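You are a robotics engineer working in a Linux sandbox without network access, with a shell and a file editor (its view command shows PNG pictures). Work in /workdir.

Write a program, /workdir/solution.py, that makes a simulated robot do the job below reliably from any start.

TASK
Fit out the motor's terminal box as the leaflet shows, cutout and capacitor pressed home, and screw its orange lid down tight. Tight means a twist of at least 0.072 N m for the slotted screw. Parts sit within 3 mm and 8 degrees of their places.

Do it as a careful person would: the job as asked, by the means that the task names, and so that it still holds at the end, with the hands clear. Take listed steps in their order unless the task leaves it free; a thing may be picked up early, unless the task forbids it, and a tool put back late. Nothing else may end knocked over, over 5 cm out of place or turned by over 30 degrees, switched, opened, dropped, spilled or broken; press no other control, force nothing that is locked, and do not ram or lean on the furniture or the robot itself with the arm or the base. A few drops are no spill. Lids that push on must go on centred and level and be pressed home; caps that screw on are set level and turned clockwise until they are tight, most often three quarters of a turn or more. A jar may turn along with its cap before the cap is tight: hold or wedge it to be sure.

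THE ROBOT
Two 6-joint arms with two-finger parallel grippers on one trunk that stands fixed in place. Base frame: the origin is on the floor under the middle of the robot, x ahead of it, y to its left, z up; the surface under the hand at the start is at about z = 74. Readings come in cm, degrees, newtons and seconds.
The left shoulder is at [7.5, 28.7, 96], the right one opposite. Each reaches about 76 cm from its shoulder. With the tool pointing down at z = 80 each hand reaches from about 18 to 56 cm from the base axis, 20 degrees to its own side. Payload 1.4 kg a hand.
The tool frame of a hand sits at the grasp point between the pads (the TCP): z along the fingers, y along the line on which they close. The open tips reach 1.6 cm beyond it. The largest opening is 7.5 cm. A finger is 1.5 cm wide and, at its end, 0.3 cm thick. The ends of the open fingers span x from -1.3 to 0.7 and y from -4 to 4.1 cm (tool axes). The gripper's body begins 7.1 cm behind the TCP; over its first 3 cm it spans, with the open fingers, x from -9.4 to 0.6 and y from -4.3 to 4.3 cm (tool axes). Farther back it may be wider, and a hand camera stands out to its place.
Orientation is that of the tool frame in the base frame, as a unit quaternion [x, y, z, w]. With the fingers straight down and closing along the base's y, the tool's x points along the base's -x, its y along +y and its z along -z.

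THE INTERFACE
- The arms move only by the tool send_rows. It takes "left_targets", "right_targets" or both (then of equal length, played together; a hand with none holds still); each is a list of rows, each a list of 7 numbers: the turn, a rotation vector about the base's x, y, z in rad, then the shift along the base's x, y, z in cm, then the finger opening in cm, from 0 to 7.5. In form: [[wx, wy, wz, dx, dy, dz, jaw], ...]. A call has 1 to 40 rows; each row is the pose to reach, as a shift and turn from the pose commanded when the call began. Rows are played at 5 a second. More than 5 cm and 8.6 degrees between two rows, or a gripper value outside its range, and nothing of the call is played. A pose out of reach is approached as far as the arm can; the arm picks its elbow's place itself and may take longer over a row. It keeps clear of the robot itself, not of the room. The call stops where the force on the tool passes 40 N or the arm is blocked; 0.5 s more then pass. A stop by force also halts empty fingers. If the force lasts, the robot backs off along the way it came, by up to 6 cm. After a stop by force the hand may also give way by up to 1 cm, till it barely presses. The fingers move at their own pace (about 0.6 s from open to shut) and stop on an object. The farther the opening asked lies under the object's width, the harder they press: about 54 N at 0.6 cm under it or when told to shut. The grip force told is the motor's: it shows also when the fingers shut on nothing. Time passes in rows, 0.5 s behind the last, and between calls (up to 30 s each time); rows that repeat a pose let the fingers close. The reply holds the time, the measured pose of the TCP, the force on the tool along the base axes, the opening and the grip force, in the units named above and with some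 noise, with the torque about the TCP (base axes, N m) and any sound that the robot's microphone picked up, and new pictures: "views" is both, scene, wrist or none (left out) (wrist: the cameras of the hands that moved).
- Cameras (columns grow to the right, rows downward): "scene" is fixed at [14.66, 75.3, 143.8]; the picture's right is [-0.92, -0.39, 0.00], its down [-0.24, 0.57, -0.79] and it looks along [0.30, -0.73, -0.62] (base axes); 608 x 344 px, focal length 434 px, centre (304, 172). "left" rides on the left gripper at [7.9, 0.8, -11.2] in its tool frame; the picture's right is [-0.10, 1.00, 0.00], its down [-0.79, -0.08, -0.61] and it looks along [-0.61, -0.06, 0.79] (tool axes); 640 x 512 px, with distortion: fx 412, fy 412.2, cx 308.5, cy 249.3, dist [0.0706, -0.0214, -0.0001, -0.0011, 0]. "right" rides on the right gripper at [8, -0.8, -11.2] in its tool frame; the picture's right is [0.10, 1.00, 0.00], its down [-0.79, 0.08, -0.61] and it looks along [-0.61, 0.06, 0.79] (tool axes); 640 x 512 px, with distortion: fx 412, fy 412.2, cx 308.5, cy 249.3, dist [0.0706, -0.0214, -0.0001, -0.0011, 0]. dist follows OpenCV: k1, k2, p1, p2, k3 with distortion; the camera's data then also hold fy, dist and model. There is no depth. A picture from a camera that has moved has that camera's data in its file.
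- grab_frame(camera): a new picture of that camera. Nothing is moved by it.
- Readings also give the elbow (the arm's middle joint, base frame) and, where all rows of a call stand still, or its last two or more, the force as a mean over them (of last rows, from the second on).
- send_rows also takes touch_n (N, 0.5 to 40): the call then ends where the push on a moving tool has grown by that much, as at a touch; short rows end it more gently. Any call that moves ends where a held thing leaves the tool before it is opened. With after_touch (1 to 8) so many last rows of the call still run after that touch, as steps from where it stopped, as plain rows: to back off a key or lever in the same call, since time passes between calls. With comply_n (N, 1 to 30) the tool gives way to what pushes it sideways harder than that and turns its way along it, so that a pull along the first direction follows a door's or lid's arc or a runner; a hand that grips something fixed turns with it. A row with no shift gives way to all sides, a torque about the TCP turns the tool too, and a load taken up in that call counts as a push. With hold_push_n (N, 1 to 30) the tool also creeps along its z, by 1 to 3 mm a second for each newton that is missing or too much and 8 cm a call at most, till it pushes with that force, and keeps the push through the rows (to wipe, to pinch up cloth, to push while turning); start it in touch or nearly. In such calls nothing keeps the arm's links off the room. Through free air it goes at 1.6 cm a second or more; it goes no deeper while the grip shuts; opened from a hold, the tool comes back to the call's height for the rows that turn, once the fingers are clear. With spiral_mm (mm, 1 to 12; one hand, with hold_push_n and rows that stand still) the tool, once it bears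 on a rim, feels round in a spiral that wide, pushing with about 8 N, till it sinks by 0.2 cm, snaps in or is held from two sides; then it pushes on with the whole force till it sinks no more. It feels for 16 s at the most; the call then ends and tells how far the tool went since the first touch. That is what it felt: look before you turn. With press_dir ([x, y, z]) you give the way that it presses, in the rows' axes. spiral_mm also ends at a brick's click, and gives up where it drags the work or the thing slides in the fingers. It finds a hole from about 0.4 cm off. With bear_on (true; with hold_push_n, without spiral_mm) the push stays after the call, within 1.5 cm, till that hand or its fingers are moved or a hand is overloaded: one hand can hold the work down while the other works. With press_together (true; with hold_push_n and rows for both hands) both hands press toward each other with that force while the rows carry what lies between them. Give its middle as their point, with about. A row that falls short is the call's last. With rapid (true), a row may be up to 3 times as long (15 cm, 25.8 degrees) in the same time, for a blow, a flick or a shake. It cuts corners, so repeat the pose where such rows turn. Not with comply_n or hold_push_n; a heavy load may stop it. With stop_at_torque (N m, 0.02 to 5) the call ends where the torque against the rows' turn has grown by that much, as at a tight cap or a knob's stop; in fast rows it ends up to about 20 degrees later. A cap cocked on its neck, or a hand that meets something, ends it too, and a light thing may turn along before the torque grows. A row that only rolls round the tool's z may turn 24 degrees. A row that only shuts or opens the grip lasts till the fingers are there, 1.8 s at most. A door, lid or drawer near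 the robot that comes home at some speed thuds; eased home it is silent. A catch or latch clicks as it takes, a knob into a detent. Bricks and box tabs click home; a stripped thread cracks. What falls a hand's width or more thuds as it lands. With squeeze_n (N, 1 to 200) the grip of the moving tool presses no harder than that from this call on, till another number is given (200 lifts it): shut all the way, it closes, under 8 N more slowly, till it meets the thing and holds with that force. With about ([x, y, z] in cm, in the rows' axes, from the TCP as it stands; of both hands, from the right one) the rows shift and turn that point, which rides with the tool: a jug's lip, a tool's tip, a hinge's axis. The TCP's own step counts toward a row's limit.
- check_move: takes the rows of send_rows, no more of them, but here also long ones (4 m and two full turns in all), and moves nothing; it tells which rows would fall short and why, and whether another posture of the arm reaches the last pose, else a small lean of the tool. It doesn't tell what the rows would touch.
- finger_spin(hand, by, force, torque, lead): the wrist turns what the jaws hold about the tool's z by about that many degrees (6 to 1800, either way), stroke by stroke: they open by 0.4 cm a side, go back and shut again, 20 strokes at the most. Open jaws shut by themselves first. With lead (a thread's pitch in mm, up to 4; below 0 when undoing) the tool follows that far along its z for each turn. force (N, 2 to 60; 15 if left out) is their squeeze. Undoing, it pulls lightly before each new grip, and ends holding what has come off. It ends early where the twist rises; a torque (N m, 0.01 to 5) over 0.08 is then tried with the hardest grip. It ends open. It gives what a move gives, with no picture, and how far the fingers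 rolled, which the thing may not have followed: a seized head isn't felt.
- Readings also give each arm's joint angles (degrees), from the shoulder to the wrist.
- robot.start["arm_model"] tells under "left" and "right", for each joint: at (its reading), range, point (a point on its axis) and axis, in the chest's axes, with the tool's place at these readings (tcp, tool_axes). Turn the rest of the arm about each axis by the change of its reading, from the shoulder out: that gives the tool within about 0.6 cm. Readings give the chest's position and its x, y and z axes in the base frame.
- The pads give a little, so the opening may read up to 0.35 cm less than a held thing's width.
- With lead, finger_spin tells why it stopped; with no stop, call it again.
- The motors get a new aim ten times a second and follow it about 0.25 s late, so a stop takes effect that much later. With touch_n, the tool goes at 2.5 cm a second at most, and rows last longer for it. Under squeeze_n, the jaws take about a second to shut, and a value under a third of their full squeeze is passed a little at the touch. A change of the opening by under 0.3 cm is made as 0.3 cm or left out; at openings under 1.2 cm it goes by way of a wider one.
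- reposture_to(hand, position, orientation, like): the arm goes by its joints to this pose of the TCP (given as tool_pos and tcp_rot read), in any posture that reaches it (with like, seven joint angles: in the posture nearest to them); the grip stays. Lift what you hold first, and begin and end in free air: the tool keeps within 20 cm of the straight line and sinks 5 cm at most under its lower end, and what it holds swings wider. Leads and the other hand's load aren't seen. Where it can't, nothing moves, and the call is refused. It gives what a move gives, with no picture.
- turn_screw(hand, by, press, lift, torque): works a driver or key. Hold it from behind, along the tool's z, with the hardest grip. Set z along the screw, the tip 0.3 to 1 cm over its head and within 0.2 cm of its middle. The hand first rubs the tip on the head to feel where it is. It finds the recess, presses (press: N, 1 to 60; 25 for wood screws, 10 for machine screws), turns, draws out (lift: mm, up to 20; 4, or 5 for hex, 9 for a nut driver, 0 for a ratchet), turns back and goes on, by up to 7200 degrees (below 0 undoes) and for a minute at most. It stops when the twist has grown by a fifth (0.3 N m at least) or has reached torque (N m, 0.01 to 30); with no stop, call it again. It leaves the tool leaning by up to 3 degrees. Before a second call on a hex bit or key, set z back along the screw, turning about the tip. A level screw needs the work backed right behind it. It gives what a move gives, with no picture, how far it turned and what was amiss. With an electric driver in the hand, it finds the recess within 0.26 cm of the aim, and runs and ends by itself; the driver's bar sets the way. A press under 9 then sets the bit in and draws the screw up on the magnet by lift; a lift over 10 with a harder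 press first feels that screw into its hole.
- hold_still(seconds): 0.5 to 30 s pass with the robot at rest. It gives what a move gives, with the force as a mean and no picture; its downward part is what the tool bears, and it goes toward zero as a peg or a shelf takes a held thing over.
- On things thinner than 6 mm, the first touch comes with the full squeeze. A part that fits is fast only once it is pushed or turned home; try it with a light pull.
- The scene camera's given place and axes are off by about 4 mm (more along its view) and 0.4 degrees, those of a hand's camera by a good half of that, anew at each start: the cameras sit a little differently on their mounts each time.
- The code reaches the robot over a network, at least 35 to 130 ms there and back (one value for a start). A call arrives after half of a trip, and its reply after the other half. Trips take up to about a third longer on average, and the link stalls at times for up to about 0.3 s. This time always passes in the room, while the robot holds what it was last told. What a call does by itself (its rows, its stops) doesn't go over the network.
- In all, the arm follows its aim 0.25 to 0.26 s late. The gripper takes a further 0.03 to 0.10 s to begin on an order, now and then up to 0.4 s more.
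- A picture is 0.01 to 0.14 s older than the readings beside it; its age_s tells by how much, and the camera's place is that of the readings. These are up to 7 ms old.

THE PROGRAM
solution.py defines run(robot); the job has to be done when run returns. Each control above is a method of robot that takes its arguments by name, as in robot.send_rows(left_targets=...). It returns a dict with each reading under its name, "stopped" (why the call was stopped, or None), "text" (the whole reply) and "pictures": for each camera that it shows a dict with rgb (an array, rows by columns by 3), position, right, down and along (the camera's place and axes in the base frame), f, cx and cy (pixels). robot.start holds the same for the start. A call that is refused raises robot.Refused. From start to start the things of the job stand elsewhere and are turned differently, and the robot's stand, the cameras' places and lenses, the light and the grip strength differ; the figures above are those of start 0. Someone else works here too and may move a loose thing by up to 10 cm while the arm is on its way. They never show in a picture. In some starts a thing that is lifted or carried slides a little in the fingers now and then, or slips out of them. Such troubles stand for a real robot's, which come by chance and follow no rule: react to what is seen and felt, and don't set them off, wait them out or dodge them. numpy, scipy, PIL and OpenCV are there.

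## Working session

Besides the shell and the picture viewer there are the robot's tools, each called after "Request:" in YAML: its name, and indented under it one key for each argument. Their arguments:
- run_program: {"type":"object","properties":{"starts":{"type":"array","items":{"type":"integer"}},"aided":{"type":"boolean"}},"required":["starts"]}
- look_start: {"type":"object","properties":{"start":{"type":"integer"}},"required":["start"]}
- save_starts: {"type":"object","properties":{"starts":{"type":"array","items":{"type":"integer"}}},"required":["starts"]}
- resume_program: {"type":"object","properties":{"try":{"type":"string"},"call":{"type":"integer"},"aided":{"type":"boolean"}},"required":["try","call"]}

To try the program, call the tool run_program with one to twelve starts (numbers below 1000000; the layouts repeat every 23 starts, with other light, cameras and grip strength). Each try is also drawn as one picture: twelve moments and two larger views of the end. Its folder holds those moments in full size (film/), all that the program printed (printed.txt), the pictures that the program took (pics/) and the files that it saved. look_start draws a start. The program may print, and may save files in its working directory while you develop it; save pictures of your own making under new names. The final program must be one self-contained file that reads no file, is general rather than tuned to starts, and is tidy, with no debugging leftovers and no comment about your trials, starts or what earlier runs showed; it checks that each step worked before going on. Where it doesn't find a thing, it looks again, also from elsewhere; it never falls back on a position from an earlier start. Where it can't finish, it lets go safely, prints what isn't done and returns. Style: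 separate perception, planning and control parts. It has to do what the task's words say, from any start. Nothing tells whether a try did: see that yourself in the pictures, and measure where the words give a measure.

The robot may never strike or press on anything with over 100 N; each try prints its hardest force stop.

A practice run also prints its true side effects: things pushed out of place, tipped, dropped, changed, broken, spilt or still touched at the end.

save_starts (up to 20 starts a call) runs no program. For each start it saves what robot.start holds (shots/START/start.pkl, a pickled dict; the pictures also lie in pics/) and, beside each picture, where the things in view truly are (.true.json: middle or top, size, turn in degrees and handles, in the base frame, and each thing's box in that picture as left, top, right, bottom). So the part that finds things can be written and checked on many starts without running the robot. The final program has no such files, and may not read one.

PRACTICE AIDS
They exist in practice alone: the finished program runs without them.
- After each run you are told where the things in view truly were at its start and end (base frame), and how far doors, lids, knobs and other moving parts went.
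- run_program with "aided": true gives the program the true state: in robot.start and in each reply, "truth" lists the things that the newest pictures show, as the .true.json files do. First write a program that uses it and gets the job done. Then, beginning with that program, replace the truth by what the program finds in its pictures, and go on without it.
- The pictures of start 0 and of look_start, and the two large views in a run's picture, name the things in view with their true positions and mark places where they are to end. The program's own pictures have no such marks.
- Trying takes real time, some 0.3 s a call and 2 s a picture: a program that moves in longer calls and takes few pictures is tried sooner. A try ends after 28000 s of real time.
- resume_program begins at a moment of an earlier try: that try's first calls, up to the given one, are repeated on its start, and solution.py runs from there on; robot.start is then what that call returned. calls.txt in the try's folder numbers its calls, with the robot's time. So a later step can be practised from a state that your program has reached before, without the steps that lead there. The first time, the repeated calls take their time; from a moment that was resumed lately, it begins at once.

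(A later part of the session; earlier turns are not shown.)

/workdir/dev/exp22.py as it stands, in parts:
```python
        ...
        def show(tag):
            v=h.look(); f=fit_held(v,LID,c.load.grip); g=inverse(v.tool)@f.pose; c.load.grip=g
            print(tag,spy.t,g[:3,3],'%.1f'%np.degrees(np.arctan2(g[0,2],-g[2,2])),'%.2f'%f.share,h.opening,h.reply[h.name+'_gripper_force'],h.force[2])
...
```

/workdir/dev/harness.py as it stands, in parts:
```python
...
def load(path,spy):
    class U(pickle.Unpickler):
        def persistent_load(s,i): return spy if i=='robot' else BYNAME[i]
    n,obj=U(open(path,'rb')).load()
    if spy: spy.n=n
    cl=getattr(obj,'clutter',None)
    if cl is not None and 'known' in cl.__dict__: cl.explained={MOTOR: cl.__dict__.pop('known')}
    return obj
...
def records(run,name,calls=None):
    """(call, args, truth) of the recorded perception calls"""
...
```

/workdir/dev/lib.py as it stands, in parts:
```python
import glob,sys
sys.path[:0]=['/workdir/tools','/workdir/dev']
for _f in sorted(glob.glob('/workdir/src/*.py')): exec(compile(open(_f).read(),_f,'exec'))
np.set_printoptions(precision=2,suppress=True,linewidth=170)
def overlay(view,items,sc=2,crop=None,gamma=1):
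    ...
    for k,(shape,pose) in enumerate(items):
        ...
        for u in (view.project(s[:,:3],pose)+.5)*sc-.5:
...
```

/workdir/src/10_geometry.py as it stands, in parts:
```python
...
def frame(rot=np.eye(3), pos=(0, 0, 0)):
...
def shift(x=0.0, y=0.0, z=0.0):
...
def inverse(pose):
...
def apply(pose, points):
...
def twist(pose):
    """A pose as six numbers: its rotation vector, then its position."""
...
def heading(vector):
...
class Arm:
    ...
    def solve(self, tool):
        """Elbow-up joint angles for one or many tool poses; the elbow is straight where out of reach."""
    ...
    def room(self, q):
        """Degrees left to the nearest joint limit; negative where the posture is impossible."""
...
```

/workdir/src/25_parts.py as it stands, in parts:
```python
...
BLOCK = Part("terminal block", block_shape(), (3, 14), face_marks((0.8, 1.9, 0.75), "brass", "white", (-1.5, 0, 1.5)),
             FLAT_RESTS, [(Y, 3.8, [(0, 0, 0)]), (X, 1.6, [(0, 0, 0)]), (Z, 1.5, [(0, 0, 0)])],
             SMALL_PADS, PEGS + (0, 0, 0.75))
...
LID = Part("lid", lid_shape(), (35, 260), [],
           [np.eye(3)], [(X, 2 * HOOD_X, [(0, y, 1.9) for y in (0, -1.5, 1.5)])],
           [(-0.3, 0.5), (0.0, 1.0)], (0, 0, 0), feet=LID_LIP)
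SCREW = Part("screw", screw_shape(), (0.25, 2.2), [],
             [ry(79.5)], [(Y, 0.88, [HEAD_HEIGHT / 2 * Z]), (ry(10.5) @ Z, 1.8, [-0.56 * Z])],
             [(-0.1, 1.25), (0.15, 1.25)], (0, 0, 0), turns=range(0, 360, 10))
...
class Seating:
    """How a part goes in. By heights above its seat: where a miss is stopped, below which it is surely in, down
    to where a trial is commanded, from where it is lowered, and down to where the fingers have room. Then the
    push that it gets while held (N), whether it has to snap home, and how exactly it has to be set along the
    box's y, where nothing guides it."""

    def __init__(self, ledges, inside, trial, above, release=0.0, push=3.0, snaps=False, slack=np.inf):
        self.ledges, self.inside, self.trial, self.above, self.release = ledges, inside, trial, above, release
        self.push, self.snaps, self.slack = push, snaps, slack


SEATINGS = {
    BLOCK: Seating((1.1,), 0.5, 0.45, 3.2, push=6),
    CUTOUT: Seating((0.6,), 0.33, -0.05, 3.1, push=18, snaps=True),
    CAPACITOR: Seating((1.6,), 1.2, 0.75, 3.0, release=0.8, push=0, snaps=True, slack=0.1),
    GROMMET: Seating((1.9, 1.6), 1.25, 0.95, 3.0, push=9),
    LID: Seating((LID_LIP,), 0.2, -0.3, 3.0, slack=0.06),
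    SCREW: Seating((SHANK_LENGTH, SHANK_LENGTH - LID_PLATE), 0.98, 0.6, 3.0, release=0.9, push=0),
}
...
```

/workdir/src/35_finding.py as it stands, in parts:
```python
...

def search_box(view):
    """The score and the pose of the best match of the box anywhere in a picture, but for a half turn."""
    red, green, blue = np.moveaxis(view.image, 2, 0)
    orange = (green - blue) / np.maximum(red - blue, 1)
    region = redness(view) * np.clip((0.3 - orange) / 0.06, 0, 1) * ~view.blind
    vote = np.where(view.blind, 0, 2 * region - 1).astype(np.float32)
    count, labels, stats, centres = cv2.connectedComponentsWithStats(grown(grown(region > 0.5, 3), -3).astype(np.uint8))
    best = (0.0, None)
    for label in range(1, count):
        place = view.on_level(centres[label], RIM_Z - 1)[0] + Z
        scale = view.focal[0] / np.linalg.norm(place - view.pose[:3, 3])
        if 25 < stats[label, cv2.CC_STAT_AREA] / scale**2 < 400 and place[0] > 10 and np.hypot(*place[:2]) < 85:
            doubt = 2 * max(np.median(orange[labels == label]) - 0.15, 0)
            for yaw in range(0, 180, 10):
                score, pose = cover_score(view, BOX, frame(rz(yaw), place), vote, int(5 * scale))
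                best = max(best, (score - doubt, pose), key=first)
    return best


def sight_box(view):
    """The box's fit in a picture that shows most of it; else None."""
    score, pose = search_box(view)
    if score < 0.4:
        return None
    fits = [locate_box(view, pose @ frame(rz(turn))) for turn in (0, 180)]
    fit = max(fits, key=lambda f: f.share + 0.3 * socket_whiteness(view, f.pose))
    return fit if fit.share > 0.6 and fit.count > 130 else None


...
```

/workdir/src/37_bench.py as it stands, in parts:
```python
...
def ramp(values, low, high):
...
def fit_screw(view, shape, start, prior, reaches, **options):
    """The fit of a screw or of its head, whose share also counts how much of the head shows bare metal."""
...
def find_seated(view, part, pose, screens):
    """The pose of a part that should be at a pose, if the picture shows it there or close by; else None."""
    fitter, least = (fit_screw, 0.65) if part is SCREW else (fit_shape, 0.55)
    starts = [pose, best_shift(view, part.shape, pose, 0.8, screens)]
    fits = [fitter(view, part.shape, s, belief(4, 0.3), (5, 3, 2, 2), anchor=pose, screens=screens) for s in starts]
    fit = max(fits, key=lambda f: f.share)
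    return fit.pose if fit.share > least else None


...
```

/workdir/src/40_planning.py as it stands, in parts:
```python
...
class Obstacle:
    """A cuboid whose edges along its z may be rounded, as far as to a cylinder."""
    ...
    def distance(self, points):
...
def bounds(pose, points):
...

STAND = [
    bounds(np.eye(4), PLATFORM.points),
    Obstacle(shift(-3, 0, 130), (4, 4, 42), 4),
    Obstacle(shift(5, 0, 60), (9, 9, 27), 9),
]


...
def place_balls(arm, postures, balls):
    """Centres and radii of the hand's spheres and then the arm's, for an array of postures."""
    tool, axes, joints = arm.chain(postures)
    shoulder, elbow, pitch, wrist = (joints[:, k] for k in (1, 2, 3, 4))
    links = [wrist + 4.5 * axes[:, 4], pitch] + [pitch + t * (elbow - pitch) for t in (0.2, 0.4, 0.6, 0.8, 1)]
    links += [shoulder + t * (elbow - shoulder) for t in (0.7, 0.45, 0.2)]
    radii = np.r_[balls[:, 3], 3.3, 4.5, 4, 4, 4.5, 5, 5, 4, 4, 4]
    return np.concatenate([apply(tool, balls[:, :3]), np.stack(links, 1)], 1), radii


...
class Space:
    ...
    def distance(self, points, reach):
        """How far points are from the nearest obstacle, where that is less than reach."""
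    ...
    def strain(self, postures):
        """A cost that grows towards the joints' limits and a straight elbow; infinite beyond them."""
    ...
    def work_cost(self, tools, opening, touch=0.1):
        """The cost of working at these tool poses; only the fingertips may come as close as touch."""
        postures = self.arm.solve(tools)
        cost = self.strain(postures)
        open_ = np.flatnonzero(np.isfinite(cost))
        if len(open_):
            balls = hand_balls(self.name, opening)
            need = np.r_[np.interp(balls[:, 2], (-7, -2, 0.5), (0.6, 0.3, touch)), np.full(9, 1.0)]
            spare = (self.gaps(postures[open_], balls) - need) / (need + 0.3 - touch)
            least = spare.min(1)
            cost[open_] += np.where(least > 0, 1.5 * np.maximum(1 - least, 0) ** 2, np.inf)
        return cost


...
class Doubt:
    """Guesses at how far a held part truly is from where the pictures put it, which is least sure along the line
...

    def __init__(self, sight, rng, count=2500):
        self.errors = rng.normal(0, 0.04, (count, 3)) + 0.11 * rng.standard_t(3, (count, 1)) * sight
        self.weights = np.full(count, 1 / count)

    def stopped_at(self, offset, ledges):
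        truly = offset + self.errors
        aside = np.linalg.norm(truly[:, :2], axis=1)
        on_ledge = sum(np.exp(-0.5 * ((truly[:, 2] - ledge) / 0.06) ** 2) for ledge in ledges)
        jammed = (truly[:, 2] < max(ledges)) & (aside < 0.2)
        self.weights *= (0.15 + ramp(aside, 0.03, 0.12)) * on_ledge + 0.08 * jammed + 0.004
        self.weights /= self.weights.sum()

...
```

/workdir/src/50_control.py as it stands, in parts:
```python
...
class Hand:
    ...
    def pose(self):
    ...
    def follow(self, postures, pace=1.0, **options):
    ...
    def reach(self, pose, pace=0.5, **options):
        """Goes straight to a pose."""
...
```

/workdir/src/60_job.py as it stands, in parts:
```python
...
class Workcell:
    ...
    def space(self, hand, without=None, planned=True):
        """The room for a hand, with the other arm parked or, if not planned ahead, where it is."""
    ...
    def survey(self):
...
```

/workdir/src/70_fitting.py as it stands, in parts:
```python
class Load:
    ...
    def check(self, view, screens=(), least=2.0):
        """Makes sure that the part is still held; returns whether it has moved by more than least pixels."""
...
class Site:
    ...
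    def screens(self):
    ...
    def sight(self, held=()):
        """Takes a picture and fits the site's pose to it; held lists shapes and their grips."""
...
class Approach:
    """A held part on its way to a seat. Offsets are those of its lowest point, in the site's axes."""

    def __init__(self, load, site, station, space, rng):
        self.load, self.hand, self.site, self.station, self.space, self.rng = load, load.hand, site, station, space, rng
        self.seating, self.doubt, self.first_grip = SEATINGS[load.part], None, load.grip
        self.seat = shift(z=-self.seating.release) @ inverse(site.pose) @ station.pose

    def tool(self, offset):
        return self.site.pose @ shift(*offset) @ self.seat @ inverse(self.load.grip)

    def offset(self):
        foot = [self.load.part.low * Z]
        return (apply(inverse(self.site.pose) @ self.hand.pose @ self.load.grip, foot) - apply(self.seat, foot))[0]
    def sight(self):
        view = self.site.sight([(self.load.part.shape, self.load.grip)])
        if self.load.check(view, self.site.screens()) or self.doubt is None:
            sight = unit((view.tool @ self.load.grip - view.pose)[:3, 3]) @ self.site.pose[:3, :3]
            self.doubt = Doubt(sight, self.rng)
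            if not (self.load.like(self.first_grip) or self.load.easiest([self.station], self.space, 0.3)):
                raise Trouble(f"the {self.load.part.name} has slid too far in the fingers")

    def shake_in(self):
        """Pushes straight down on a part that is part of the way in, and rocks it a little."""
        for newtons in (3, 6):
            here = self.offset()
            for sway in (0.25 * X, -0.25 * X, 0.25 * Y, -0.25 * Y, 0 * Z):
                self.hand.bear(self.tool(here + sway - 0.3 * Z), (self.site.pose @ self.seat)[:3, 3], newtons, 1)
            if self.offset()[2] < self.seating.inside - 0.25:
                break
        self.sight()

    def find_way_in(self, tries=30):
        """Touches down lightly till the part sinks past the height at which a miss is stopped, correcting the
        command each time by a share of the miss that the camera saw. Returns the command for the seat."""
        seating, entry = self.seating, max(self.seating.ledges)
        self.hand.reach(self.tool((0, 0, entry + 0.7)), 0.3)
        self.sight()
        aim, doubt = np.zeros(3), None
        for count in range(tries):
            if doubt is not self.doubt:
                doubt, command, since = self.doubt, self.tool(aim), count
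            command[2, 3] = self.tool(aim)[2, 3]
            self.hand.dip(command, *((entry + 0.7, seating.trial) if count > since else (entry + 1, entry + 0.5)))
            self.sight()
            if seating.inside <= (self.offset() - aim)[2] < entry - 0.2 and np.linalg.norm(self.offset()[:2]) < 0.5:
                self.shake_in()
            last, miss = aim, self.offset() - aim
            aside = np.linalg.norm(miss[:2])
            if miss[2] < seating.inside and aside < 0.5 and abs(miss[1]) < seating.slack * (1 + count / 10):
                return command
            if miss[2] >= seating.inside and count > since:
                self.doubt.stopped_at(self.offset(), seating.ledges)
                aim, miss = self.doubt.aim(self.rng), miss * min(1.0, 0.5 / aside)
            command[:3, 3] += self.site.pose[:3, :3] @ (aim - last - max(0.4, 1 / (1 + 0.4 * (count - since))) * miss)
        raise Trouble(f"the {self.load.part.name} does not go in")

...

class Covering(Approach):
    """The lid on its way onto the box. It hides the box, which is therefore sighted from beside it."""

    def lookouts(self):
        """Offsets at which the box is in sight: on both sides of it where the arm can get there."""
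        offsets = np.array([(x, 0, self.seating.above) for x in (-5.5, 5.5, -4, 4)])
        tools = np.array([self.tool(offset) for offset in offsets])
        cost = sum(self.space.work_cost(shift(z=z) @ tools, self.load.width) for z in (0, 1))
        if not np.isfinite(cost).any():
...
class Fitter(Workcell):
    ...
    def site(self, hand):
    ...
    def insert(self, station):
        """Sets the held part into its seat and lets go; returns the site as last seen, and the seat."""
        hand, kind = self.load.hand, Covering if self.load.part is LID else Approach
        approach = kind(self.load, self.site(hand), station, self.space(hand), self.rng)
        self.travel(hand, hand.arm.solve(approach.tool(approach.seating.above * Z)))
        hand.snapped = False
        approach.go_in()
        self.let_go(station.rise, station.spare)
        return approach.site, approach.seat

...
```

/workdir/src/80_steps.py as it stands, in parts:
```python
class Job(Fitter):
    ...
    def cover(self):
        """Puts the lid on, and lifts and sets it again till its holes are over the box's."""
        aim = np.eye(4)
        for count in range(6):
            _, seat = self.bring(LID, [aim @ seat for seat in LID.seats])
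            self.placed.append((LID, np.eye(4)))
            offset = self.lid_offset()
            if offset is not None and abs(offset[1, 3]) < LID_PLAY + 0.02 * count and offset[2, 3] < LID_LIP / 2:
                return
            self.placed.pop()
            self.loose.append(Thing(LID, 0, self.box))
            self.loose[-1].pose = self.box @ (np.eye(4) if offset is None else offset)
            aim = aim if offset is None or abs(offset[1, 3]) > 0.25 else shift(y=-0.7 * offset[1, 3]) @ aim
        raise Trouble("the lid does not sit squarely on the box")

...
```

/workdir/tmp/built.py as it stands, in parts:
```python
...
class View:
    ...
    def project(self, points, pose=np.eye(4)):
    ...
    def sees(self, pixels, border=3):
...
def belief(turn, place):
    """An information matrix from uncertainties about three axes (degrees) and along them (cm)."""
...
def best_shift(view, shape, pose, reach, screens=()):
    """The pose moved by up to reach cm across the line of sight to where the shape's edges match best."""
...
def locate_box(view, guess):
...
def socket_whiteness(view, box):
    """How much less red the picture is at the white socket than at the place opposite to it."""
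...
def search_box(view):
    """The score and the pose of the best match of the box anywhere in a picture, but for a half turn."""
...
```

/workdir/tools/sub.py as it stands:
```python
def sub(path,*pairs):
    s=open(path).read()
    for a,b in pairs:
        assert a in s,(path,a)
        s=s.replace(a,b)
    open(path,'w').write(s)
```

```bash
cd /workdir && sed -n 226,420p src/40_planning.py
```

```text
@functools.lru_cache(maxsize=None)
def all_grasps(part):
    """All ways to hold a part: the tool's pose in the part's frame, the width and a cost for each."""
    tools, widths, costs = [], [], []
    for rank, (axis, width, centres) in enumerate(part.holds):
        across = unit(np.cross(axis, X if axis[1] else Y))
        for side in (axis, -axis):
            turns = np.array([np.cross(side, across), side, across]).T @ ry(np.arange(0, 360, 5))
            for off_centre, centre in enumerate(centres):
                for shallow, (x, z) in enumerate(part.pads):
                    tools.append(frame(turns, centre - turns @ (x, 0, z)))
                    widths += [width] * len(turns)
                    costs += [0.3 * rank + 0.4 * shallow + 0.6 * (off_centre > 0)] * len(turns)
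    return Grasps(np.vstack(tools), np.array(widths), np.array(costs))


def lean_cost(tools):
    """Upright tools are preferred, and those whose camera looks down on the work."""
    lean = np.degrees(np.arccos(np.clip(-tools[..., 2, 2], -1, 1)))
    sight = np.degrees(np.arccos(np.clip(0.5 * tools[..., 2, 0] - 0.866 * tools[..., 2, 2], -1, 1)))
    return np.where(lean < 66, (lean / 40) ** 2 + (sight / 65) ** 4, np.inf)


class Station:
    """A pose at which a part is taken or left, with the jaws' spare opening and the height to come from."""

    def __init__(self, pose, spare, rise, touch=0.1):
        self.pose, self.spare, self.rise, self.touch = pose, spare, rise, touch

    def rough_costs(self, space, grasps):
        tools = self.pose @ grasps.tool
        cost = lean_cost(tools)
        open_ = np.flatnonzero(np.isfinite(cost))
        cost[open_] += space.strain(space.arm.solve(tools[open_]))
        return cost

    def costs(self, space, grasps, wanted):
        """The cost of each wanted grasp here, with the straight way up from it."""
        cost = np.where(wanted, self.rough_costs(space, grasps), np.inf)
        for width in np.unique(grasps.width):
            opening = min(width + self.spare, FULL_OPENING)
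            for height, weight in ((0, 1.0), (self.rise, 0.3), (self.rise / 3, 0.0)):
                open_ = np.flatnonzero(np.isfinite(cost) & (grasps.width == width))
                more = space.work_cost(shift(z=height) @ self.pose @ grasps.tool[open_], opening, self.touch)
                cost[open_] += np.where(np.isfinite(more), weight * np.minimum(more, 99), np.inf)
        return cost


def on_bench(part, pose):
    return Station(pose, BENCH_SPARE, BENCH_RISE, -0.05 if part is SCREW else 0.15)


def bench_stops(part, rests, space, clutter, box, count=4):
    """Stations at free places of the bench, in every direction that fits: some that are easy to reach for each
    arm, and some for both."""
    steps, core = np.arange(-38, 39), min(part.radius, part.high[0] + 1.0)
    places = np.array([(x, y, 0) for x in steps for y in steps]) + (*box[:2, 3], TABLE_Z + 0.5)
    places = places[clutter.bare_around(places, max(int(core), 4))]
    room = space.distance(places, 20) - core
    left, right = (np.abs(np.linalg.norm((places - base)[:, :2], axis=1) - 36) for base in ARM_BASE.values())
    merit = np.where(room > 1.0, 3 * np.sqrt(room.clip(0, 10)), -np.inf)
    ways = [(rest, twin) for rest in rests for twin in ((0, 180) if abs(part.rests[rest][2, 2]) < 0.1 else (0,))]
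    poses, body = [], carried_balls(part, np.eye(4))[:, :3]
    for effort in [np.maximum(left, right), left, right] * count:
        if np.isfinite(merit).any():
            place = places[np.argmax(merit - 0.3 * effort)]
            merit[np.linalg.norm(places - place, axis=1) < 6] = -np.inf
            poses += [part.resting(rest, place, yaw) @ frame(rz(twin)) for yaw in range(0, 360, 30) for rest, twin in ways]
    return [on_bench(part, pose) for pose in poses if space.distance(apply(pose, body), 3).min() > 1.3]


class Move:
    """One pick and place: by which hand, with which grasp, and whereto. The jaws come with the tool at a pose in
    the part's frame; if that is askew, they turn the part as they shut and it ends with another grip."""

    def __init__(self, hand, tool, width, target, final, cost):
        self.hand, self.tool, self.width, self.target, self.final, self.cost = hand, tool, width, target, final, cost
        self.grip, self.opening, self.askew, self.sink = inverse(tool), min(width + BENCH_SPARE, FULL_OPENING), False, 0.0


def plan_moves(part, source, goals, stops, spaces, bias=0.0):
    """The cheapest chain of moves from a station to one of the goals, by way of stops on the bench if needed."""
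    grasps = all_grasps(part)
    own = np.tile(grasps.cost + 4.0, len(spaces))
    everything = np.ones(len(own), bool)

    def exact(station, wanted):
        return np.concatenate([station.costs(s, grasps, w) for s, w in zip(spaces, np.split(wanted, len(spaces)))])

    def move(column, target, final, cost):
        hand, index = divmod(column, len(grasps.cost))
        return Move(spaces[hand].name, grasps.tool[index], grasps.width[index], target, final, cost)

    take = exact(source, everything) + own + bias
    at_goals = np.array([exact(goal, everything) for goal in goals])
    leave = 2 * at_goals.min(0)
    if not (np.isfinite(take).any() and np.isfinite(leave).any()):
        return None
    column = int(np.argmin(take + leave))
    best = [move(column, goals[at_goals[:, column].argmin()], True, (take + leave)[column])]
    if best[0].cost < take.min() + leave.min() + 4.0:
        return best
    stops = stops()
    table = np.array([np.concatenate([s.rough_costs(space, grasps) for space in spaces]) for s in stops])
    checked = np.zeros(len(stops), bool)
    for most in (2, 3, 4):
        while len(stops):
            held, rested = [take], []
            for _ in range(most - 1):
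                rested.append((held[-1] + table).min(1))
                held.append((rested[-1][:, None] + table).min(0) + own)
            column = int(np.argmin(held[-1] + leave))
            cost = (held[-1] + leave)[column]
            if not cost < best[0].cost:
                break
            moves, used = [move(column, goals[at_goals[:, column].argmin()], True, cost)], []
            for before, at_stop in zip(held[-2::-1], rested[::-1]):
                used.append(int(np.argmin(at_stop + table[:, column])))
                column = int(np.argmin(before + table[used[-1]]))
                moves.insert(0, move(column, stops[used[-1]], False, cost))
            if checked[used].all():
                best = moves
                break
            for row in set(used):
                if not checked[row]:
                    table[row], checked[row] = exact(stops[row], np.isfinite(table[row])), True
        if np.isfinite(best[0].cost):
            return best
    return None


def skewed_pinches(thing, space, width, rng, count=25000):
    """Random ways to pinch a lying part askew with the fingertips clear of the bench: the tool's poses, the
    grips that the part ends with, and their costs."""
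    part, grasps = thing.part, all_grasps(thing.part)
    level = np.flatnonzero((grasps.width == width) & (np.abs((thing.pose @ grasps.tool)[:, 2, 1]) < 0.3))
    if not len(level):
        return (np.zeros((0, 4, 4)),) * 2 + (np.zeros(0),)
    chosen = rng.choice(level, count)
    square, (tilt, yaw) = thing.pose @ grasps.tool[chosen], rng.uniform(-1, 1, (2, count))
    facing, pivot = rz(heading(square[:, :3, 1].T)), apply(square, [Z])[:, 0]
    most = (18, 28) if part is LID else (58, 50)
    turn = rz(most[1] * yaw) @ facing @ ry(most[0] * tilt) @ np.swapaxes(facing, 1, 2)
    tools = frame(turn, pivot) @ frame(pos=-pivot) @ square
    lowest = apply(tools, finger_shape(width).points)[..., 2].min(1)
    back = frame(pos=np.outer(np.maximum(TABLE_Z - lowest, 0) / np.minimum(tools[:, 2, 2], -0.1), Z))
    tools, grips = tools @ back, inverse(grasps.tool[chosen] @ back)
    depth = apply(grips, part.holds[0][2][:1])[:, 0, 2] * (part is not LID)
    cost = grasps.cost[chosen] + 5 * tilt**2 + 5 * yaw**2 + 8 * np.maximum(depth - 1.2, 0) + lean_cost(tools) / 2
    keep = np.flatnonzero((depth < TIP_Z + 0.1) & np.isfinite(cost))
    cost = cost[keep] + space.strain(space.arm.solve(tools[keep]))
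    keep, cost = keep[np.argsort(cost)], np.sort(cost)
    return tools[keep][np.isfinite(cost)], grips[keep][np.isfinite(cost)], cost[np.isfinite(cost)]


def plan_fetch(thing, stops, spaces, rng):
    """A move that brings a part which cannot be gripped squarely to a better place on the bench; or None."""
    options, stops = [], [stop for stop in stops if np.linalg.norm((stop.pose - thing.pose)[:2, 3]) > 5]
    for space, width in itertools.product(spaces, np.unique(all_grasps(thing.part).width)):
        tools, grips, cost = (column[:2500] for column in skewed_pinches(thing, space, width, rng))
        cost = cost + space.work_cost(tools, width, -0.05)
        crowded = Space(space.arm, space.obstacles + part_obstacles(thing.part, thing.pose))
        for opening in np.unique(np.minimum(width + np.array([1.2, 1.8, 2.6]), FULL_OPENING)):
            sink = (opening - width) / 2 * np.abs(tools[:, 2, 1])
            total = cost + opening - width
            for height in (0.3, BENCH_RISE):
                open_ = np.isfinite(total)
                total[open_] += crowded.work_cost(frame(pos=np.outer(sink[open_] + height, Z)) @ tools[open_], opening, 0.25) / 2
            options += [(total[k], space, tools[k], grips[k], width, opening, sink[k]) for k in np.argsort(total)[:8]]
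    for cost, space, tool, grip, width, opening, sink in sorted(options, key=first):
        stop = easiest_stop(stops, space, grip, width) if np.isfinite(cost) else None
        if stop:
            move = Move(space.name, inverse(thing.pose) @ shift(z=sink) @ tool, width, stop, False, cost)
            move.grip, move.opening, move.askew, move.sink = grip, opening, True, sink
            return move
    return None


def easiest_stop(stops, space, grip, width):
    """The station at which a part that is held like this is best set down, upright if possible; or None."""
    grasp = Grasps(inverse(grip)[None], np.array([width]), [0])
    costs = [stop.costs(space, grasp, True)[0] + 3 * (stop.pose[2, 2] < 0.9) for stop in stops]
    return stops[int(np.argmin(costs))] if np.isfinite(costs).any() else None


def any_way_up(stop, part, grip, width):
    """A station near a stop at which an upright tool brings a part down to the bench, however it is held."""
    tool = frame(rz(heading((stop.pose @ inverse(grip))[:3, 1]) - 90) @ DOWN, stop.pose[:3, 3])
    lowest = apply(tool, np.vstack([apply(grip, part.shape.points), finger_shape(width).points]))[:, 2].min()
    return Station(shift(z=TABLE_Z + 0.2 - lowest) @ tool @ grip, 0.5, stop.rise, -0.2)


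def viewpoints(space, target, distances, rng, steepest, judge=None, count=5000, keep=300):
```

```bash
cd /workdir && cat > tmp/e1.py <<'E'
import sys; sys.path.insert(0,'tools')
from sub import sub
sub('src/40_planning.py',
('''    def __init__(self, sight, rng, count=2500):
        self.errors = rng.normal(0, 0.04, (count, 3)) + 0.11 * rng.standard_t(3, (count, 1)) * sight
''','''    def __init__(self, sight, spread, rng, count=4000):
        self.errors = spread * (rng.normal(0, 0.04, (count, 3)) + 0.11 * rng.standard_t(3, (count, 1)) * sight)
'''),
('''        on_ledge = sum(np.exp(-0.5 * ((truly[:, 2] - ledge) / 0.06) ** 2) for ledge in ledges)
        jammed = (truly[:, 2] < max(ledges)) & (aside < 0.2)
        self.weights *= (0.15 + ramp(aside, 0.03, 0.12)) * on_ledge + 0.08 * jammed + 0.004
''','''        chance = 0.004 + 0.08 * ((truly[:, 2] < max(ledges)) & (aside < 0.2))
        for height, (inner, outer) in ledges.items():
            over = (0.15 + ramp(aside - inner, -0.045, 0.045)) * (1 - ramp(aside - outer, 0, 0.1))
            chance += over * np.exp(-0.5 * ((truly[:, 2] - height) / 0.06) ** 2)
        self.weights *= chance
'''),
('''STAND = [
    bounds(np.eye(4), PLATFORM.points),
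    Obstacle(shift(-3, 0, 130), (4, 4, 42), 4),
    Obstacle(shift(5, 0, 60), (9, 9, 27), 9),
]
''','''DECK = bounds(np.eye(4), np.vstack([PLATFORM.points - 0.3, PLATFORM.points + 0.3]))
STAND = [DECK, Obstacle(shift(-3, 0, 130), (4, 4, 42), 4), Obstacle(shift(5, 0, 60), (9, 9, 27), 9)]
ARM_RADII = np.array([3.9, 3.3, 4.5, 4, 4, 4.5, 5, 5, 4, 4, 4])
'''),
('''    links = [wrist + 4.5 * axes[:, 4], pitch] + [pitch + t * (elbow - pitch) for t in (0.2, 0.4, 0.6, 0.8, 1)]
''','''    links = [wrist + 6.0 * axes[:, 4], wrist + 3.5 * axes[:, 4]]
    links += [pitch + t * (elbow - pitch) for t in (0, 0.2, 0.4, 0.6, 0.8, 1)]
'''),
('''    radii = np.r_[balls[:, 3], 3.3, 4.5, 4, 4, 4.5, 5, 5, 4, 4, 4]
    return np.concatenate([apply(tool, balls[:, :3]), np.stack(links, 1)], 1), radii
''','''    return np.concatenate([apply(tool, balls[:, :3]), np.stack(links, 1)], 1), np.r_[balls[:, 3], ARM_RADII]
'''),
('np.full(9, 1.0)]','np.ones(len(ARM_RADII) - 1)]'),
('''        cost[open_] += space.strain(space.arm.solve(tools[open_]))
        return cost

    def costs(''','''        cost[open_] += space.strain(space.arm.solve(tools[open_]))
        if DECK.distance(self.pose[None, :3, 3])[0] < 16:
            cameras = (shift(z=self.rise) @ tools @ CAMERA_MOUNT[space.name])[:, :3, 3]
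            for share in np.linspace(0.2, 0.9, 8):
                cost[DECK.distance(cameras + share * (self.pose[:3, 3] - cameras)) < 0.6] = np.inf
        return cost

    def costs('''),
)
sub('src/25_parts.py',
('''    """How a part goes in. By heights above its seat: where a miss is stopped, below which it is surely in, down
    to where a trial is commanded, from where it is lowered, and down to where the fingers have room. Then the
    push that it gets while held (N), whether it has to snap home, and how exactly it has to be set along the
    box's y, where nothing guides it."""''','''    """How a part goes in. By heights above its seat: where it is stopped (each with the least and the greatest
    miss that ends there), below which it is surely in, down to where a trial is commanded, from where it is
    lowered, and down to where the fingers have room. Then the push that it gets while held (N), whether it has to
    snap home, and how exactly it has to be set along the box's y, where nothing guides it."""'''),
('''SEATINGS = {
    BLOCK: Seating((1.1,),''','''ANY_MISS = (0.075, np.inf)
SCREW_LEDGES = {SHANK_LENGTH: (0.19, np.inf), SHANK_LENGTH - LID_PLATE: (0.1, 0.25)}
SEATINGS = {
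    BLOCK: Seating({1.1: ANY_MISS},'''),
('Seating((0.6,),','Seating({0.6: ANY_MISS},'),('Seating((1.6,),','Seating({1.6: ANY_MISS},'),
('Seating((1.9, 1.6),','Seating({1.9: ANY_MISS, 1.6: ANY_MISS},'),('Seating((LID_LIP,),','Seating({LID_LIP: ANY_MISS},'),
('Seating((SHANK_LENGTH, SHANK_LENGTH - LID_PLATE), 0.98, 0.6, 3.0, release=0.9, push=0)','Seating(SCREW_LEDGES, 0.84, 0.6, 3.0, release=0.7, push=0)'),
)
sub('src/70_fitting.py',
('''site's axes."""

    def __init__(self, load, site, station, space, rng):''','''site's axes."""

    flicker, spread, needs_touch = 2.0, 1.0, False

    def __init__(self, load, site, station, space, rng):'''),
('''        if self.load.check(view, self.site.screens()) or self.doubt is None:''','''        if self.load.check(view, self.site.screens(), self.flicker if self.doubt else 2.0) or self.doubt is None:'''),
('Doubt(sight, self.rng)','Doubt(sight, self.spread, self.rng)'),
('''    def shake_in(self):
        """Pushes straight down on a part that is part of the way in, and rocks it a little."""
        for newtons in (3, 6):
''','''    def first_aim(self):
        return np.zeros(3)

    def work_in(self, command, height):
        """Pushes straight down on a part that is only part of the way in, and rocks it a little."""
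        if height < self.seating.inside:
            return
        for newtons in (3, 6):
'''),
('''        seating, entry = self.seating, max(self.seating.ledges)
        self.hand.reach(self.tool((0, 0, entry + 0.7)), 0.3)
        self.sight()
        aim, doubt = np.zeros(3), None
        for count in range(tries):
            if doubt is not self.doubt:
''','''        seating, entry, doubt = self.seating, max(self.seating.ledges), None
        self.hand.reach(self.tool((0, 0, entry + 0.7)), 0.3)
        self.sight()
        for count in range(tries):
            if doubt is not self.doubt:
                aim = self.first_aim()
'''),
('''            if seating.inside <= (self.offset() - aim)[2] < entry - 0.2 and np.linalg.norm(self.offset()[:2]) < 0.5:
                self.shake_in()
''','''            if (self.offset() - aim)[2] < entry - 0.2 and np.linalg.norm(self.offset()[:2]) < 0.5:
                self.work_in(command, (self.offset() - aim)[2])
            if self.needs_touch and doubt is not self.doubt:
                continue
'''),
('''class Covering(Approach):''','''class Threading(Approach):
    """A screw on its way through the lid into the box. The pictures don't tell its height well, so that is felt,
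    and it is let go only when it stands in the thread."""

    flicker, spread, needs_touch = 4.0, 1.7, True

    def first_aim(self):
        """Touches the lid beside the hole."""
        beside = 0.4 * np.sign(self.seat[:3, 3]) * (1, 1, 0)
        command = self.tool(beside)
        self.hand.dip(command, SHANK_LENGTH + 1, SHANK_LENGTH + 0.5)
        self.sight()
        command[:2, 3] -= self.site.pose[:2, :2] @ (self.offset() - beside)[:2]
        self.hand.dip(command, SHANK_LENGTH + 0.7, self.seating.trial - 0.1)
        self.sight()
        self.doubt.stopped_at(self.offset(), self.seating.ledges)
        return self.doubt.aim(self.rng)

    def work_in(self, command, height):
        self.hand.follow([self.hand.arm.solve(shift(z=z) @ command) for z in (0.4, 0.2, 0.0, 0.0)])
        self.sight()


class Covering(Approach):'''),
('''        hand, kind = self.load.hand, Covering if self.load.part is LID else Approach
''','''        hand, kind = self.load.hand, {LID: Covering, SCREW: Threading}.get(self.load.part, Approach)
'''),
)
sub('src/80_steps.py',
('''offset[2, 3] < LID_LIP / 2:
                return
''','''offset[2, 3] < LID_LIP / 2:
                self.holes = [shift(y=-offset[1, 3]) @ hole for hole in self.holes]
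                return
'''))
E
python tmp/e1.py && sed -i 's/    c.holes=Job(spy).holes\n//' dev/tracer.py && sed -i '/c.holes=Job(spy).holes/d' dev/tracer.py && cat dev/plantest.py && cd dev && time python plantest.py "range(0,23)" 2>&1 | cut -c1-220
```

```text
from harness import *
lean=lambda P:int(np.degrees(np.arccos(-P[2,2]))*(1 if P[2,0]>0 else -1))
def describe(th,mv):
    T=th.pose@mv.tool; s=f"{mv.hand[0]}{'' if mv.final else '*'}{lean(T)} c{mv.cost:.0f}"
    if mv.askew:
        y0=(th.pose@inverse(mv.grip))[:3,1]; s+=f' ASKEW tilt{np.degrees(np.arcsin(T[2,1])):.0f} yaw{wrap(heading(T[:3,1])-heading(y0)):.0f} o{mv.opening:.1f} z{apply(mv.grip,th.part.holds[0][2][:1])[0,2]:.2f}'
    return s
if __name__=='__main__':
  for s in eval(sys.argv[1]):
    c=surveyed(s); c.__class__=Job; c.clutter.rebuild(); out=[]; t0=time.time(); H=[frame(pos=h+LID_PLATE*Z) for h in HOLES]; holes=list(H)
    for th in sorted(c.loose,key=lambda t:PARTS.index(t.part)):
        part=th.part; seats=[h@t for h in holes for t in SCREW.seats] if part is SCREW else part.seats; tag=part.name.split()[-1][:3]
        mv=c.plan(th,c.goals(part,seats))
        if mv is None: out.append(tag+f':NONE{th.pose[:2,3].round()}')
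        elif mv.askew or mv.cost>19 or part is SCREW: out.append(f"{tag}:"+describe(th,mv))
        c.loose.remove(th)
        if part is SCREW: holes.pop(0)
        else: c.placed.append((part,part.seats[0]))
        if part in (CUTOUT,CAPACITOR):
            opening, sunk = (1.4, 0.25) if part is CAPACITOR else (0.0, 0.0)
            top = part.seats[0][:3, 3] + (part.high - sunk) * Z; pl=c.placed.pop()
            if plan_press([c.space(h) for h in c.usable], c.box @ shift(*top), HARDEST_PRESS, opening,[y for y in range(0,360,10) if not opening or abs(wrap(y-90,180))<=30]) is None: out.append(tag+':NOPRESS')
            c.placed.append(pl)
            if part is CAPACITOR and plan_press([c.space(h) for h in c.usable], c.box @ shift(*part.seats[0][:3,3]+.7*Z),0,7.5,(0,180)) is None: out.append('NOCENTRE')
    st=[plan_strokes([c.space(h) for h in c.usable],(c.box@h)[:3,3]) for h in H]
    print(s,f'{time.time()-t0:.0f}s',' | '.join(out),'strokes',[p and f'{p[0][0]}{5*len(p[1])-5}/{lean(p[1][0])}' for p in st],flush=True)
Still running in the background as job /tmp/bash_jobs.1000/3b339a736561 (pid 12374).
```

```bash
cat /tmp/bash_jobs.1000/3b339a736561/stdout | tail -25; cd /workdir/dev && cat > t2.py <<'E'
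from harness import *
import glob
for run in sorted(os.path.basename(p) for p in glob.glob('/workdir/runs/064_*')):
    out=[]
    for n,(v,part,pose,screens),truth in records(run,'find_seated'):
        if part is not SCREW: continue
        starts = [pose, best_shift(v, part.shape, pose, 0.8, screens)]
        fits = [fit_screw(v, part.shape, s, belief(4, 0.3), (5, 3, 2, 2), anchor=pose, screens=screens) for s in starts]
        f=max(fits,key=lambda f:f.share)
        t=[t for t in truth if 'slotted' in t['name'] and np.linalg.norm(np.array(t['centre'])-pose[:3,3])<1.6]
        out.append(f"{n}:{f.share:.2f}{'('+str(round(t[0]['centre'][2]-88.6,1))+')' if t else 'EMPTY'}")
    print(run,*out,flush=True)
E
timeout 500 python t2.py
```

```text
lean=lambda P:int(np.degrees(np.arccos(-P[2,2]))*(1 if P[2,0]>0 else -1))
def describe(th,mv):
    T=th.pose@mv.tool; s=f"{mv.hand[0]}{'' if mv.final else '*'}{lean(T)} c{mv.cost:.0f}"
    if mv.askew:
        y0=(th.pose@inverse(mv.grip))[:3,1]; s+=f' ASKEW tilt{np.degrees(np.arcsin(T[2,1])):.0f} yaw{wrap(heading(T[:3,1])-heading(y0)):.0f} o{mv.opening:.1f} z{apply(mv.grip,th.part.holds[0][2][:1])[0,2]:.2f}'
    return s
if __name__=='__main__':
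  for s in eval(sys.argv[1]):
    c=surveyed(s); c.__class__=Job; c.clutter.rebuild(); out=[]; t0=time.time(); H=[frame(pos=h+LID_PLATE*Z) for h in HOLES]; holes=list(H)
    for th in sorted(c.loose,key=lambda t:PARTS.index(t.part)):
        part=th.part; seats=[h@t for h in holes for t in SCREW.seats] if part is SCREW else part.seats; tag=part.name.split()[-1][:3]
        mv=c.plan(th,c.goals(part,seats))
        if mv is None: out.append(tag+f':NONE{th.pose[:2,3].round()}')
        elif mv.askew or mv.cost>19 or part is SCREW: out.append(f"{tag}:"+describe(th,mv))
        c.loose.remove(th)
        if part is SCREW: holes.pop(0)
        else: c.placed.append((part,part.seats[0]))
        if part in (CUTOUT,CAPACITOR):
            opening, sunk = (1.4, 0.25) if part is CAPACITOR else (0.0, 0.0)
            top = part.seats[0][:3, 3] + (part.high - sunk) * Z; pl=c.placed.pop()
            if plan_press([c.space(h) for h in c.usable], c.box @ shift(*top), HARDEST_PRESS, opening,[y for y in range(0,360,10) if not opening or abs(wrap(y-90,180))<=30]) is None: out.append(tag+':NOPRESS')
            c.placed.append(pl)
            if part is CAPACITOR and plan_press([c.space(h) for h in c.usable], c.box @ shift(*part.seats[0][:3,3]+.7*Z),0,7.5,(0,180)) is None: out.append('NOCENTRE')
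    st=[plan_strokes([c.space(h) for h in c.usable],(c.box@h)[:3,3]) for h in H]
    print(s,f'{time.time()-t0:.0f}s',' | '.join(out),'strokes',[p and f'{p[0][0]}{5*len(p[1])-5}/{lean(p[1][0])}' for p in st],flush=True)
064_start24 383:0.97(0.4) 411:0.94(0.4) 488:0.97(0.4) 579:0.95(0.4)
064_start30 362:0.33EMPTY 364:0.31EMPTY 366:0.34EMPTY 368:0.37EMPTY 370:0.28EMPTY 429:0.93(0.4) 486:0.98(0.4)
064_start31
064_start34
064_start37 315:0.90(0.4) 387:0.16EMPTY 389:0.28EMPTY 511:0.90(0.4) 650:0.90(0.4)
064_start38 303:0.90(0.4) 338:0.99(0.4) 400:0.96(0.4) 469:0.85(0.4)
064_start40 348:0.88(0.4) 400:0.96(0.4) 487:0.94(0.4)
064_start41 459:0.95(0.4) 488:0.93(0.4) 517:0.92(0.4) 569:0.95(0.4)
064_start43 376:0.93(0.4) 408:0.92(0.4) 438:0.76(0.4) 490:0.73(0.4)
064_start44 418:0.93(0.4) 449:0.95(0.4) 522:0.96(0.4) 567:0.70(0.4)
064_start45
064_start48 312:0.83(0.4) 368:0.95(0.4) 439:0.23EMPTY 500:0.99(0.4)
```

```bash
cd /workdir && sed -i 's/fitter, least = (fit_screw, 0.65) if part is SCREW else (fit_shape, 0.55)/fitter = fit_screw if part is SCREW else fit_shape/; s/return fit.pose if fit.share > least else None/return fit.pose if fit.share > 0.55 else None/' src/37_bench.py && cd dev && cat > t3.py <<'E'
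from harness import *
c=load('/workdir/runs/064_start45/survey.ck',None)
print(c.box[:3,3],heading(c.box[:3,0]),[h.name for h in c.usable])
for h in c.hands.values(): print(h.name,np.degrees(h.arm.offsets).round(1),(h.arm.base-ARM_BASE[h.name]).round(2),twist(inverse(CAMERA_MOUNT[h.name])@h.mount).round(3))
for v,f in c.sightings.items():
    if np.linalg.norm(v.pose[:3,3]-c.box[:3,3])<46 and v.sees(v.project(c.box[None,:3,3])).all():
        sc,p=search_box(v)
        s=''
        if p is not None:
            fits=[locate_box(v,p@frame(rz(t))) for t in (0,180)]
            s=[(round(f.share,2),f.count,round(socket_whiteness(v,f.pose),2)) for f in fits]
        print(v.hand,v.call,f'{sc:.2f}',s,f and ((v.pose@f.pose)[:3,3].round(1),round(heading((v.pose@f.pose)[:3,0]))))
E
python t3.py
```

```text
[ 42.59 -35.83  88.6 ] -45.19761079806577 ['left']
left [-0.  -0.2 -0.3  1.2  0.6 -2.9] [ 0.29 -0.39 -0.25] [-0.    0.    0.   -0.03  0.18  0.04]
right [ 0.  0.  0. -0.  0.  0.] [0. 0. 0.] [0. 0. 0. 0. 0. 0.]
left 6 0.57 [(np.float64(0.72), 445, np.float32(-0.55)), (np.float64(0.82), 505, np.float32(0.57))] (array([ 42.6, -35.9,  88.6]), -46)
left 8 0.43 [(np.float64(0.84), 536, np.float32(-0.59)), (np.float64(0.95), 621, np.float32(0.59))] (array([ 42.6, -35.8,  88.5]), -45)
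left 10 0.54 [(np.float64(0.74), 458, np.float32(-0.58)), (np.float64(0.86), 569, np.float32(0.59))] (array([ 42.7, -35.8,  88.6]), -45)
left 13 0.10 [(np.float64(0.51), 328, np.float32(-0.43)), (np.float64(0.73), 484, np.float32(0.47))] None
left 15 0.52 [(np.float64(0.75), 480, np.float32(-0.6)), (np.float64(0.9), 576, np.float32(0.62))] (array([ 42.6, -35.9,  88.6]), -45)
right 19 0.13 [(np.float64(0.84), 501, np.float32(-0.5)), (np.float64(0.94), 627, np.float32(0.49))] None
right 21 0.29 [(np.float64(0.85), 529, np.float32(-0.53)), (np.float64(0.95), 611, np.float32(0.53))] None
right 23 0.12 [(np.float64(0.29), 161, np.float32(-0.43)), (np.float64(0.29), 167, np.float32(0.44))] None
right 25 0.30 [(np.float64(0.79), 422, np.float32(-0.49)), (np.float64(0.94), 501, np.float32(0.49))] None
right 27 0.15 [(np.float64(0.68), 418, np.float32(-0.47)), (np.float64(0.73), 493, np.float32(0.46))] None
```

```bash
cd /workdir && cat > tmp/e2.py <<'E'
import sys; sys.path.insert(0,'tools')
from sub import sub
sub('src/35_finding.py',
('''def search_box(view):
    """The score and the pose of the best match of the box anywhere in a picture, but for a half turn."""''',
'''def search_box(view, most_orange=0.3):
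    """The score and the pose of the best match of the red box anywhere in a picture, but for a half turn."""'''),
('np.clip((0.3 - orange)','np.clip((most_orange - orange)'),
('''    """The box's fit in a picture that shows most of it; else None."""
    score, pose = search_box(view)
    if score < 0.4:
        return None
    fits = [locate_box(view, pose @ frame(rz(turn))) for turn in (0, 180)]
    fit = max(fits, key=lambda f: f.share + 0.3 * socket_whiteness(view, f.pose))
    return fit if fit.share > 0.6 and fit.count > 130 else None
''','''    """The box's fit in a picture that shows most of it; else None. Where the light makes it look like the lid,
    its white socket has to show."""
    for most_orange, least_score, least_white in ((0.3, 0.4, -1.0), (0.42, 0.1, 0.2)):
        score, pose = search_box(view, most_orange)
        if score > least_score:
            fits = [locate_box(view, pose @ frame(rz(turn))) for turn in (0, 180)]
            fit = max(fits, key=lambda f: f.share + 0.3 * socket_whiteness(view, f.pose))
            if fit.share > 0.6 and fit.count > 130 and socket_whiteness(view, fit.pose) > least_white:
                return fit
    return None
'''))
E
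python tmp/e2.py; cat /tmp/bash_jobs.1000/3b339a736561/stdout | tail -23 | cut -c1-250; cd dev; cat > t3.py <<'E'
from harness import *
import glob
for run in sorted(glob.glob('/workdir/runs/06[34]_*')):
    c=load(run+'/survey.ck',None); out=[]
    for name in HANDS:
        o=''
        for v,f in c.sightings.items():
            if v.hand!=name: continue
            if f: o+='.'; continue
            g=sight_box(v)
            if g: e=twist(inverse(c.box)@g.pose); o+='+' if np.linalg.norm(e[3:])<2.5 and abs(e[2])<.2 else 'X'
            else: o+='-'
        out.append(o)
    sc=[search_box(c.scene,m) for m in (.3,.36,.42)]
    print(run[-11:],out,[f'{s:.2f}/{np.linalg.norm(p[:2,3]-c.box[:2,3]):.0f}' if p is not None else None for s,p in sc],flush=True)
E
timeout 550 python t3.py
```

```text
    T=th.pose@mv.tool; s=f"{mv.hand[0]}{'' if mv.final else '*'}{lean(T)} c{mv.cost:.0f}"
    if mv.askew:
        y0=(th.pose@inverse(mv.grip))[:3,1]; s+=f' ASKEW tilt{np.degrees(np.arcsin(T[2,1])):.0f} yaw{wrap(heading(T[:3,1])-heading(y0)):.0f} o{mv.opening:.1f} z{apply(mv.grip,th.part.holds[0][2][:1])[0,2]:.2f}'
    return s
if __name__=='__main__':
  for s in eval(sys.argv[1]):
    c=surveyed(s); c.__class__=Job; c.clutter.rebuild(); out=[]; t0=time.time(); H=[frame(pos=h+LID_PLATE*Z) for h in HOLES]; holes=list(H)
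    for th in sorted(c.loose,key=lambda t:PARTS.index(t.part)):
        part=th.part; seats=[h@t for h in holes for t in SCREW.seats] if part is SCREW else part.seats; tag=part.name.split()[-1][:3]
        mv=c.plan(th,c.goals(part,seats))
        if mv is None: out.append(tag+f':NONE{th.pose[:2,3].round()}')
        elif mv.askew or mv.cost>19 or part is SCREW: out.append(f"{tag}:"+describe(th,mv))
        c.loose.remove(th)
        if part is SCREW: holes.pop(0)
        else: c.placed.append((part,part.seats[0]))
        if part in (CUTOUT,CAPACITOR):
            opening, sunk = (1.4, 0.25) if part is CAPACITOR else (0.0, 0.0)
            top = part.seats[0][:3, 3] + (part.high - sunk) * Z; pl=c.placed.pop()
            if plan_press([c.space(h) for h in c.usable], c.box @ shift(*top), HARDEST_PRESS, opening,[y for y in range(0,360,10) if not opening or abs(wrap(y-90,180))<=30]) is None: out.append(tag+':NOPRESS')
            c.placed.append(pl)
            if part is CAPACITOR and plan_press([c.space(h) for h in c.usable], c.box @ shift(*part.seats[0][:3,3]+.7*Z),0,7.5,(0,180)) is None: out.append('NOCENTRE')
    st=[plan_strokes([c.space(h) for h in c.usable],(c.box@h)[:3,3]) for h in H]
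    print(s,f'{time.time()-t0:.0f}s',' | '.join(out),'strokes',[p and f'{p[0][0]}{5*len(p[1])-5}/{lean(p[1][0])}' for p in st],flush=True)
063_start23 ['.....---X------.', '.....-----'] ['0.03/24', '0.03/24', '0.03/24']
063_start25 ['.....----------.--', '....X'] ['0.86/2', '0.86/2', '0.83/2']
063_start26 ['......--.-------', '++.+.---.'] ['0.87/1', '0.88/1', '0.89/1']
063_start27 ['++...----.--', '.....-.+-----.'] ['0.87/1', '0.88/1', '0.88/1']
063_start28 ['.....----.', '.....+---.------'] ['0.81/1', '0.83/1', '0.84/1']
063_start29 ['+....------', '.....---------'] ['0.82/1', '0.81/2', '0.80/2']
063_start32 ['.....----.--', '.++..---------'] [None, '0.18/33', '0.21/33']
063_start33 ['.....----.---', '.....-----.--'] ['0.87/0', '0.88/0', '0.90/0']
063_start35 ['.....---.-----', '.....-----.-'] ['0.90/0', '0.91/0', '0.92/0']
063_start36 ['.....----.---', '.....---.----'] ['0.87/0', '0.88/0', '0.90/0']
063_start39 ['.....----', '.....-..--.-----'] ['0.77/1', '0.68/1', '0.68/1']
063_start42 ['.....--.----', '.....----..---'] ['0.83/1', '0.83/1', '0.83/1']
064_start24 ['.....--..', '.++...----.------'] ['0.90/0', '0.90/0', '0.90/0']
064_start30 ['.....-X.---------', '.....--.-'] [None, None, None]
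064_start31 ['.....-X--.----', '.....----.+-'] ['0.85/1', '0.87/1', '0.89/1']
064_start34 ['+...+-----+', '......X-.------'] ['0.72/1', '0.66/1', '0.66/1']
064_start37 ['.....----', '.....--X-----.---'] ['0.83/1', '0.84/1', '0.85/1']
064_start38 ['.....---.-----', '.....--.----'] ['0.30/6', '0.30/6', '0.30/6']
064_start40 ['.....---.-----', '.....----.--'] ['0.86/1', '0.87/1', '0.89/1']
064_start41 ['.+...----.---.-+', '......----'] ['0.85/1', '0.86/1', '0.87/1']
064_start43 ['.....---.-X---', '.....---..--'] ['0.86/0', '0.87/0', '0.89/0']
064_start44 ['.....-X.-----', '.....--.-.---'] ['0.76/1', '0.74/1', '0.73/1']
064_start45 ['...+.-X..--', '++-++'] ['0.74/0', '0.75/0', '0.76/0']
064_start48 ['......-----------.--', '....X'] ['0.87/1', '0.87/1', '0.86/1']
```

```bash
cd /workdir/dev; cat > t3.py <<'E'
from harness import *
import glob
for run in ['063_start23','063_start25','064_start30','064_start31','064_start34','064_start37','064_start43','064_start44','064_start45','064_start48']:
    c=load('/workdir/runs/'+run+'/survey.ck',None); out=[]
    for v,f in c.sightings.items():
        if f: continue
        g=sight_box(v)
        if g:
            e=twist(inverse(c.box)@g.pose); print(run,v.hand,np.degrees(e[:3]).round(),e[3:].round(1),f'{g.share:.2f} {g.count} {socket_whiteness(v,g.pose):.2f} {search_box(v,.42)[0]:.2f}')
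E
timeout 550 python t3.py;  cat /tmp/bash_jobs.1000/3b339a736561/stdout | tail -n +25 | cut -c1-250
```

```text
063_start23 left [  0.  -1. 180.] [-0.1  0.  -0.1] 0.81 289 0.56 0.38
063_start25 right [ -3.   4. 175.] [-0.8 -0.8 -0.4] 0.83 212 0.30 0.35
064_start30 left [  1.  -1. 179.] [-0.5  0.2 -0.3] 0.79 265 0.50 0.37
064_start31 right [ 0. -0. -0.] [-0.1  0.4  0.5] 0.98 352 0.86 0.36
064_start31 left [  0.   0. 180.] [-0.   0.   0.1] 0.77 207 0.63 0.26
064_start34 left [-0. -1. -0.] [ 0.   0.  -0.2] 0.95 628 0.54 0.62
064_start34 left [ 0. -0.  0.] [0.1 0.3 0.1] 0.88 562 0.59 0.56
064_start34 right [  -1.    0. -180.] [ 0.1 -0.   0.1] 0.77 232 0.64 0.39
064_start34 left [-5. -0. -4.] [ 0.3 -0.2 -0.2] 0.68 416 0.52 0.41
064_start37 right [ -1.   0. 180.] [ 0.1 -0.   0. ] 0.80 234 0.62 0.32
064_start43 left [   0.    0. -180.] [ 0.1 -0.  -0.2] 0.81 276 0.57 0.37
064_start44 left [   2.    1. -180.] [ 0.4 -0.3 -0.7] 0.78 187 0.59 0.20
064_start45 left [-1.  1. -1.] [ 0.2 -0.6 -0.9] 0.73 483 0.47 0.32
064_start45 right [-0.  4. -1.] [-0.7  1.  -0.7] 0.94 629 0.49 0.49
064_start45 right [-1.  2. -1.] [-0.6 -0.5 -1.1] 0.95 614 0.53 0.42
064_start45 right [-2.  3. -1.] [-0.1 -0.4 -0.9] 0.94 500 0.49 0.58
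064_start45 right [-2.  5. -0.] [ 0.2 -0.2 -1.9] 0.74 500 0.46 0.42
064_start45 left [ 1.  2. 88.] [ 1.1 -1.8 -0.3] 0.66 156 0.29 0.30
064_start48 right [ -2.   3. 176.] [-1.6 -1.4 -0.6] 0.80 221 0.56 0.37
    st=[plan_strokes([c.space(h) for h in c.usable],(c.box@h)[:3,3]) for h in H]
    print(s,f'{time.time()-t0:.0f}s',' | '.join(out),'strokes',[p and f'{p[0][0]}{5*len(p[1])-5}/{lean(p[1][0])}' for p in st],flush=True)
```

```bash
cd /workdir && cat > tmp/e2.py <<'E'
import sys; sys.path.insert(0,'tools')
from sub import sub
sub('src/35_finding.py',
('''    its white socket has to show."""
    for most_orange, least_score, least_white in ((0.3, 0.4, -1.0), (0.42, 0.1, 0.2)):''','''    more of its edges and its white socket have to show."""
    for most_orange, least_score, least_edges, least_white in ((0.3, 0.4, 130, -1.0), (0.42, 0.1, 350, 0.2)):'''),
('fit.count > 130 and','fit.count > least_edges and'))
E
python tmp/e2.py; ps aux | grep plantest | head -2
```

```text
agent    12501  0.0  0.0   4320  2668 ?        S    12:56   0:00 grep plantest
```

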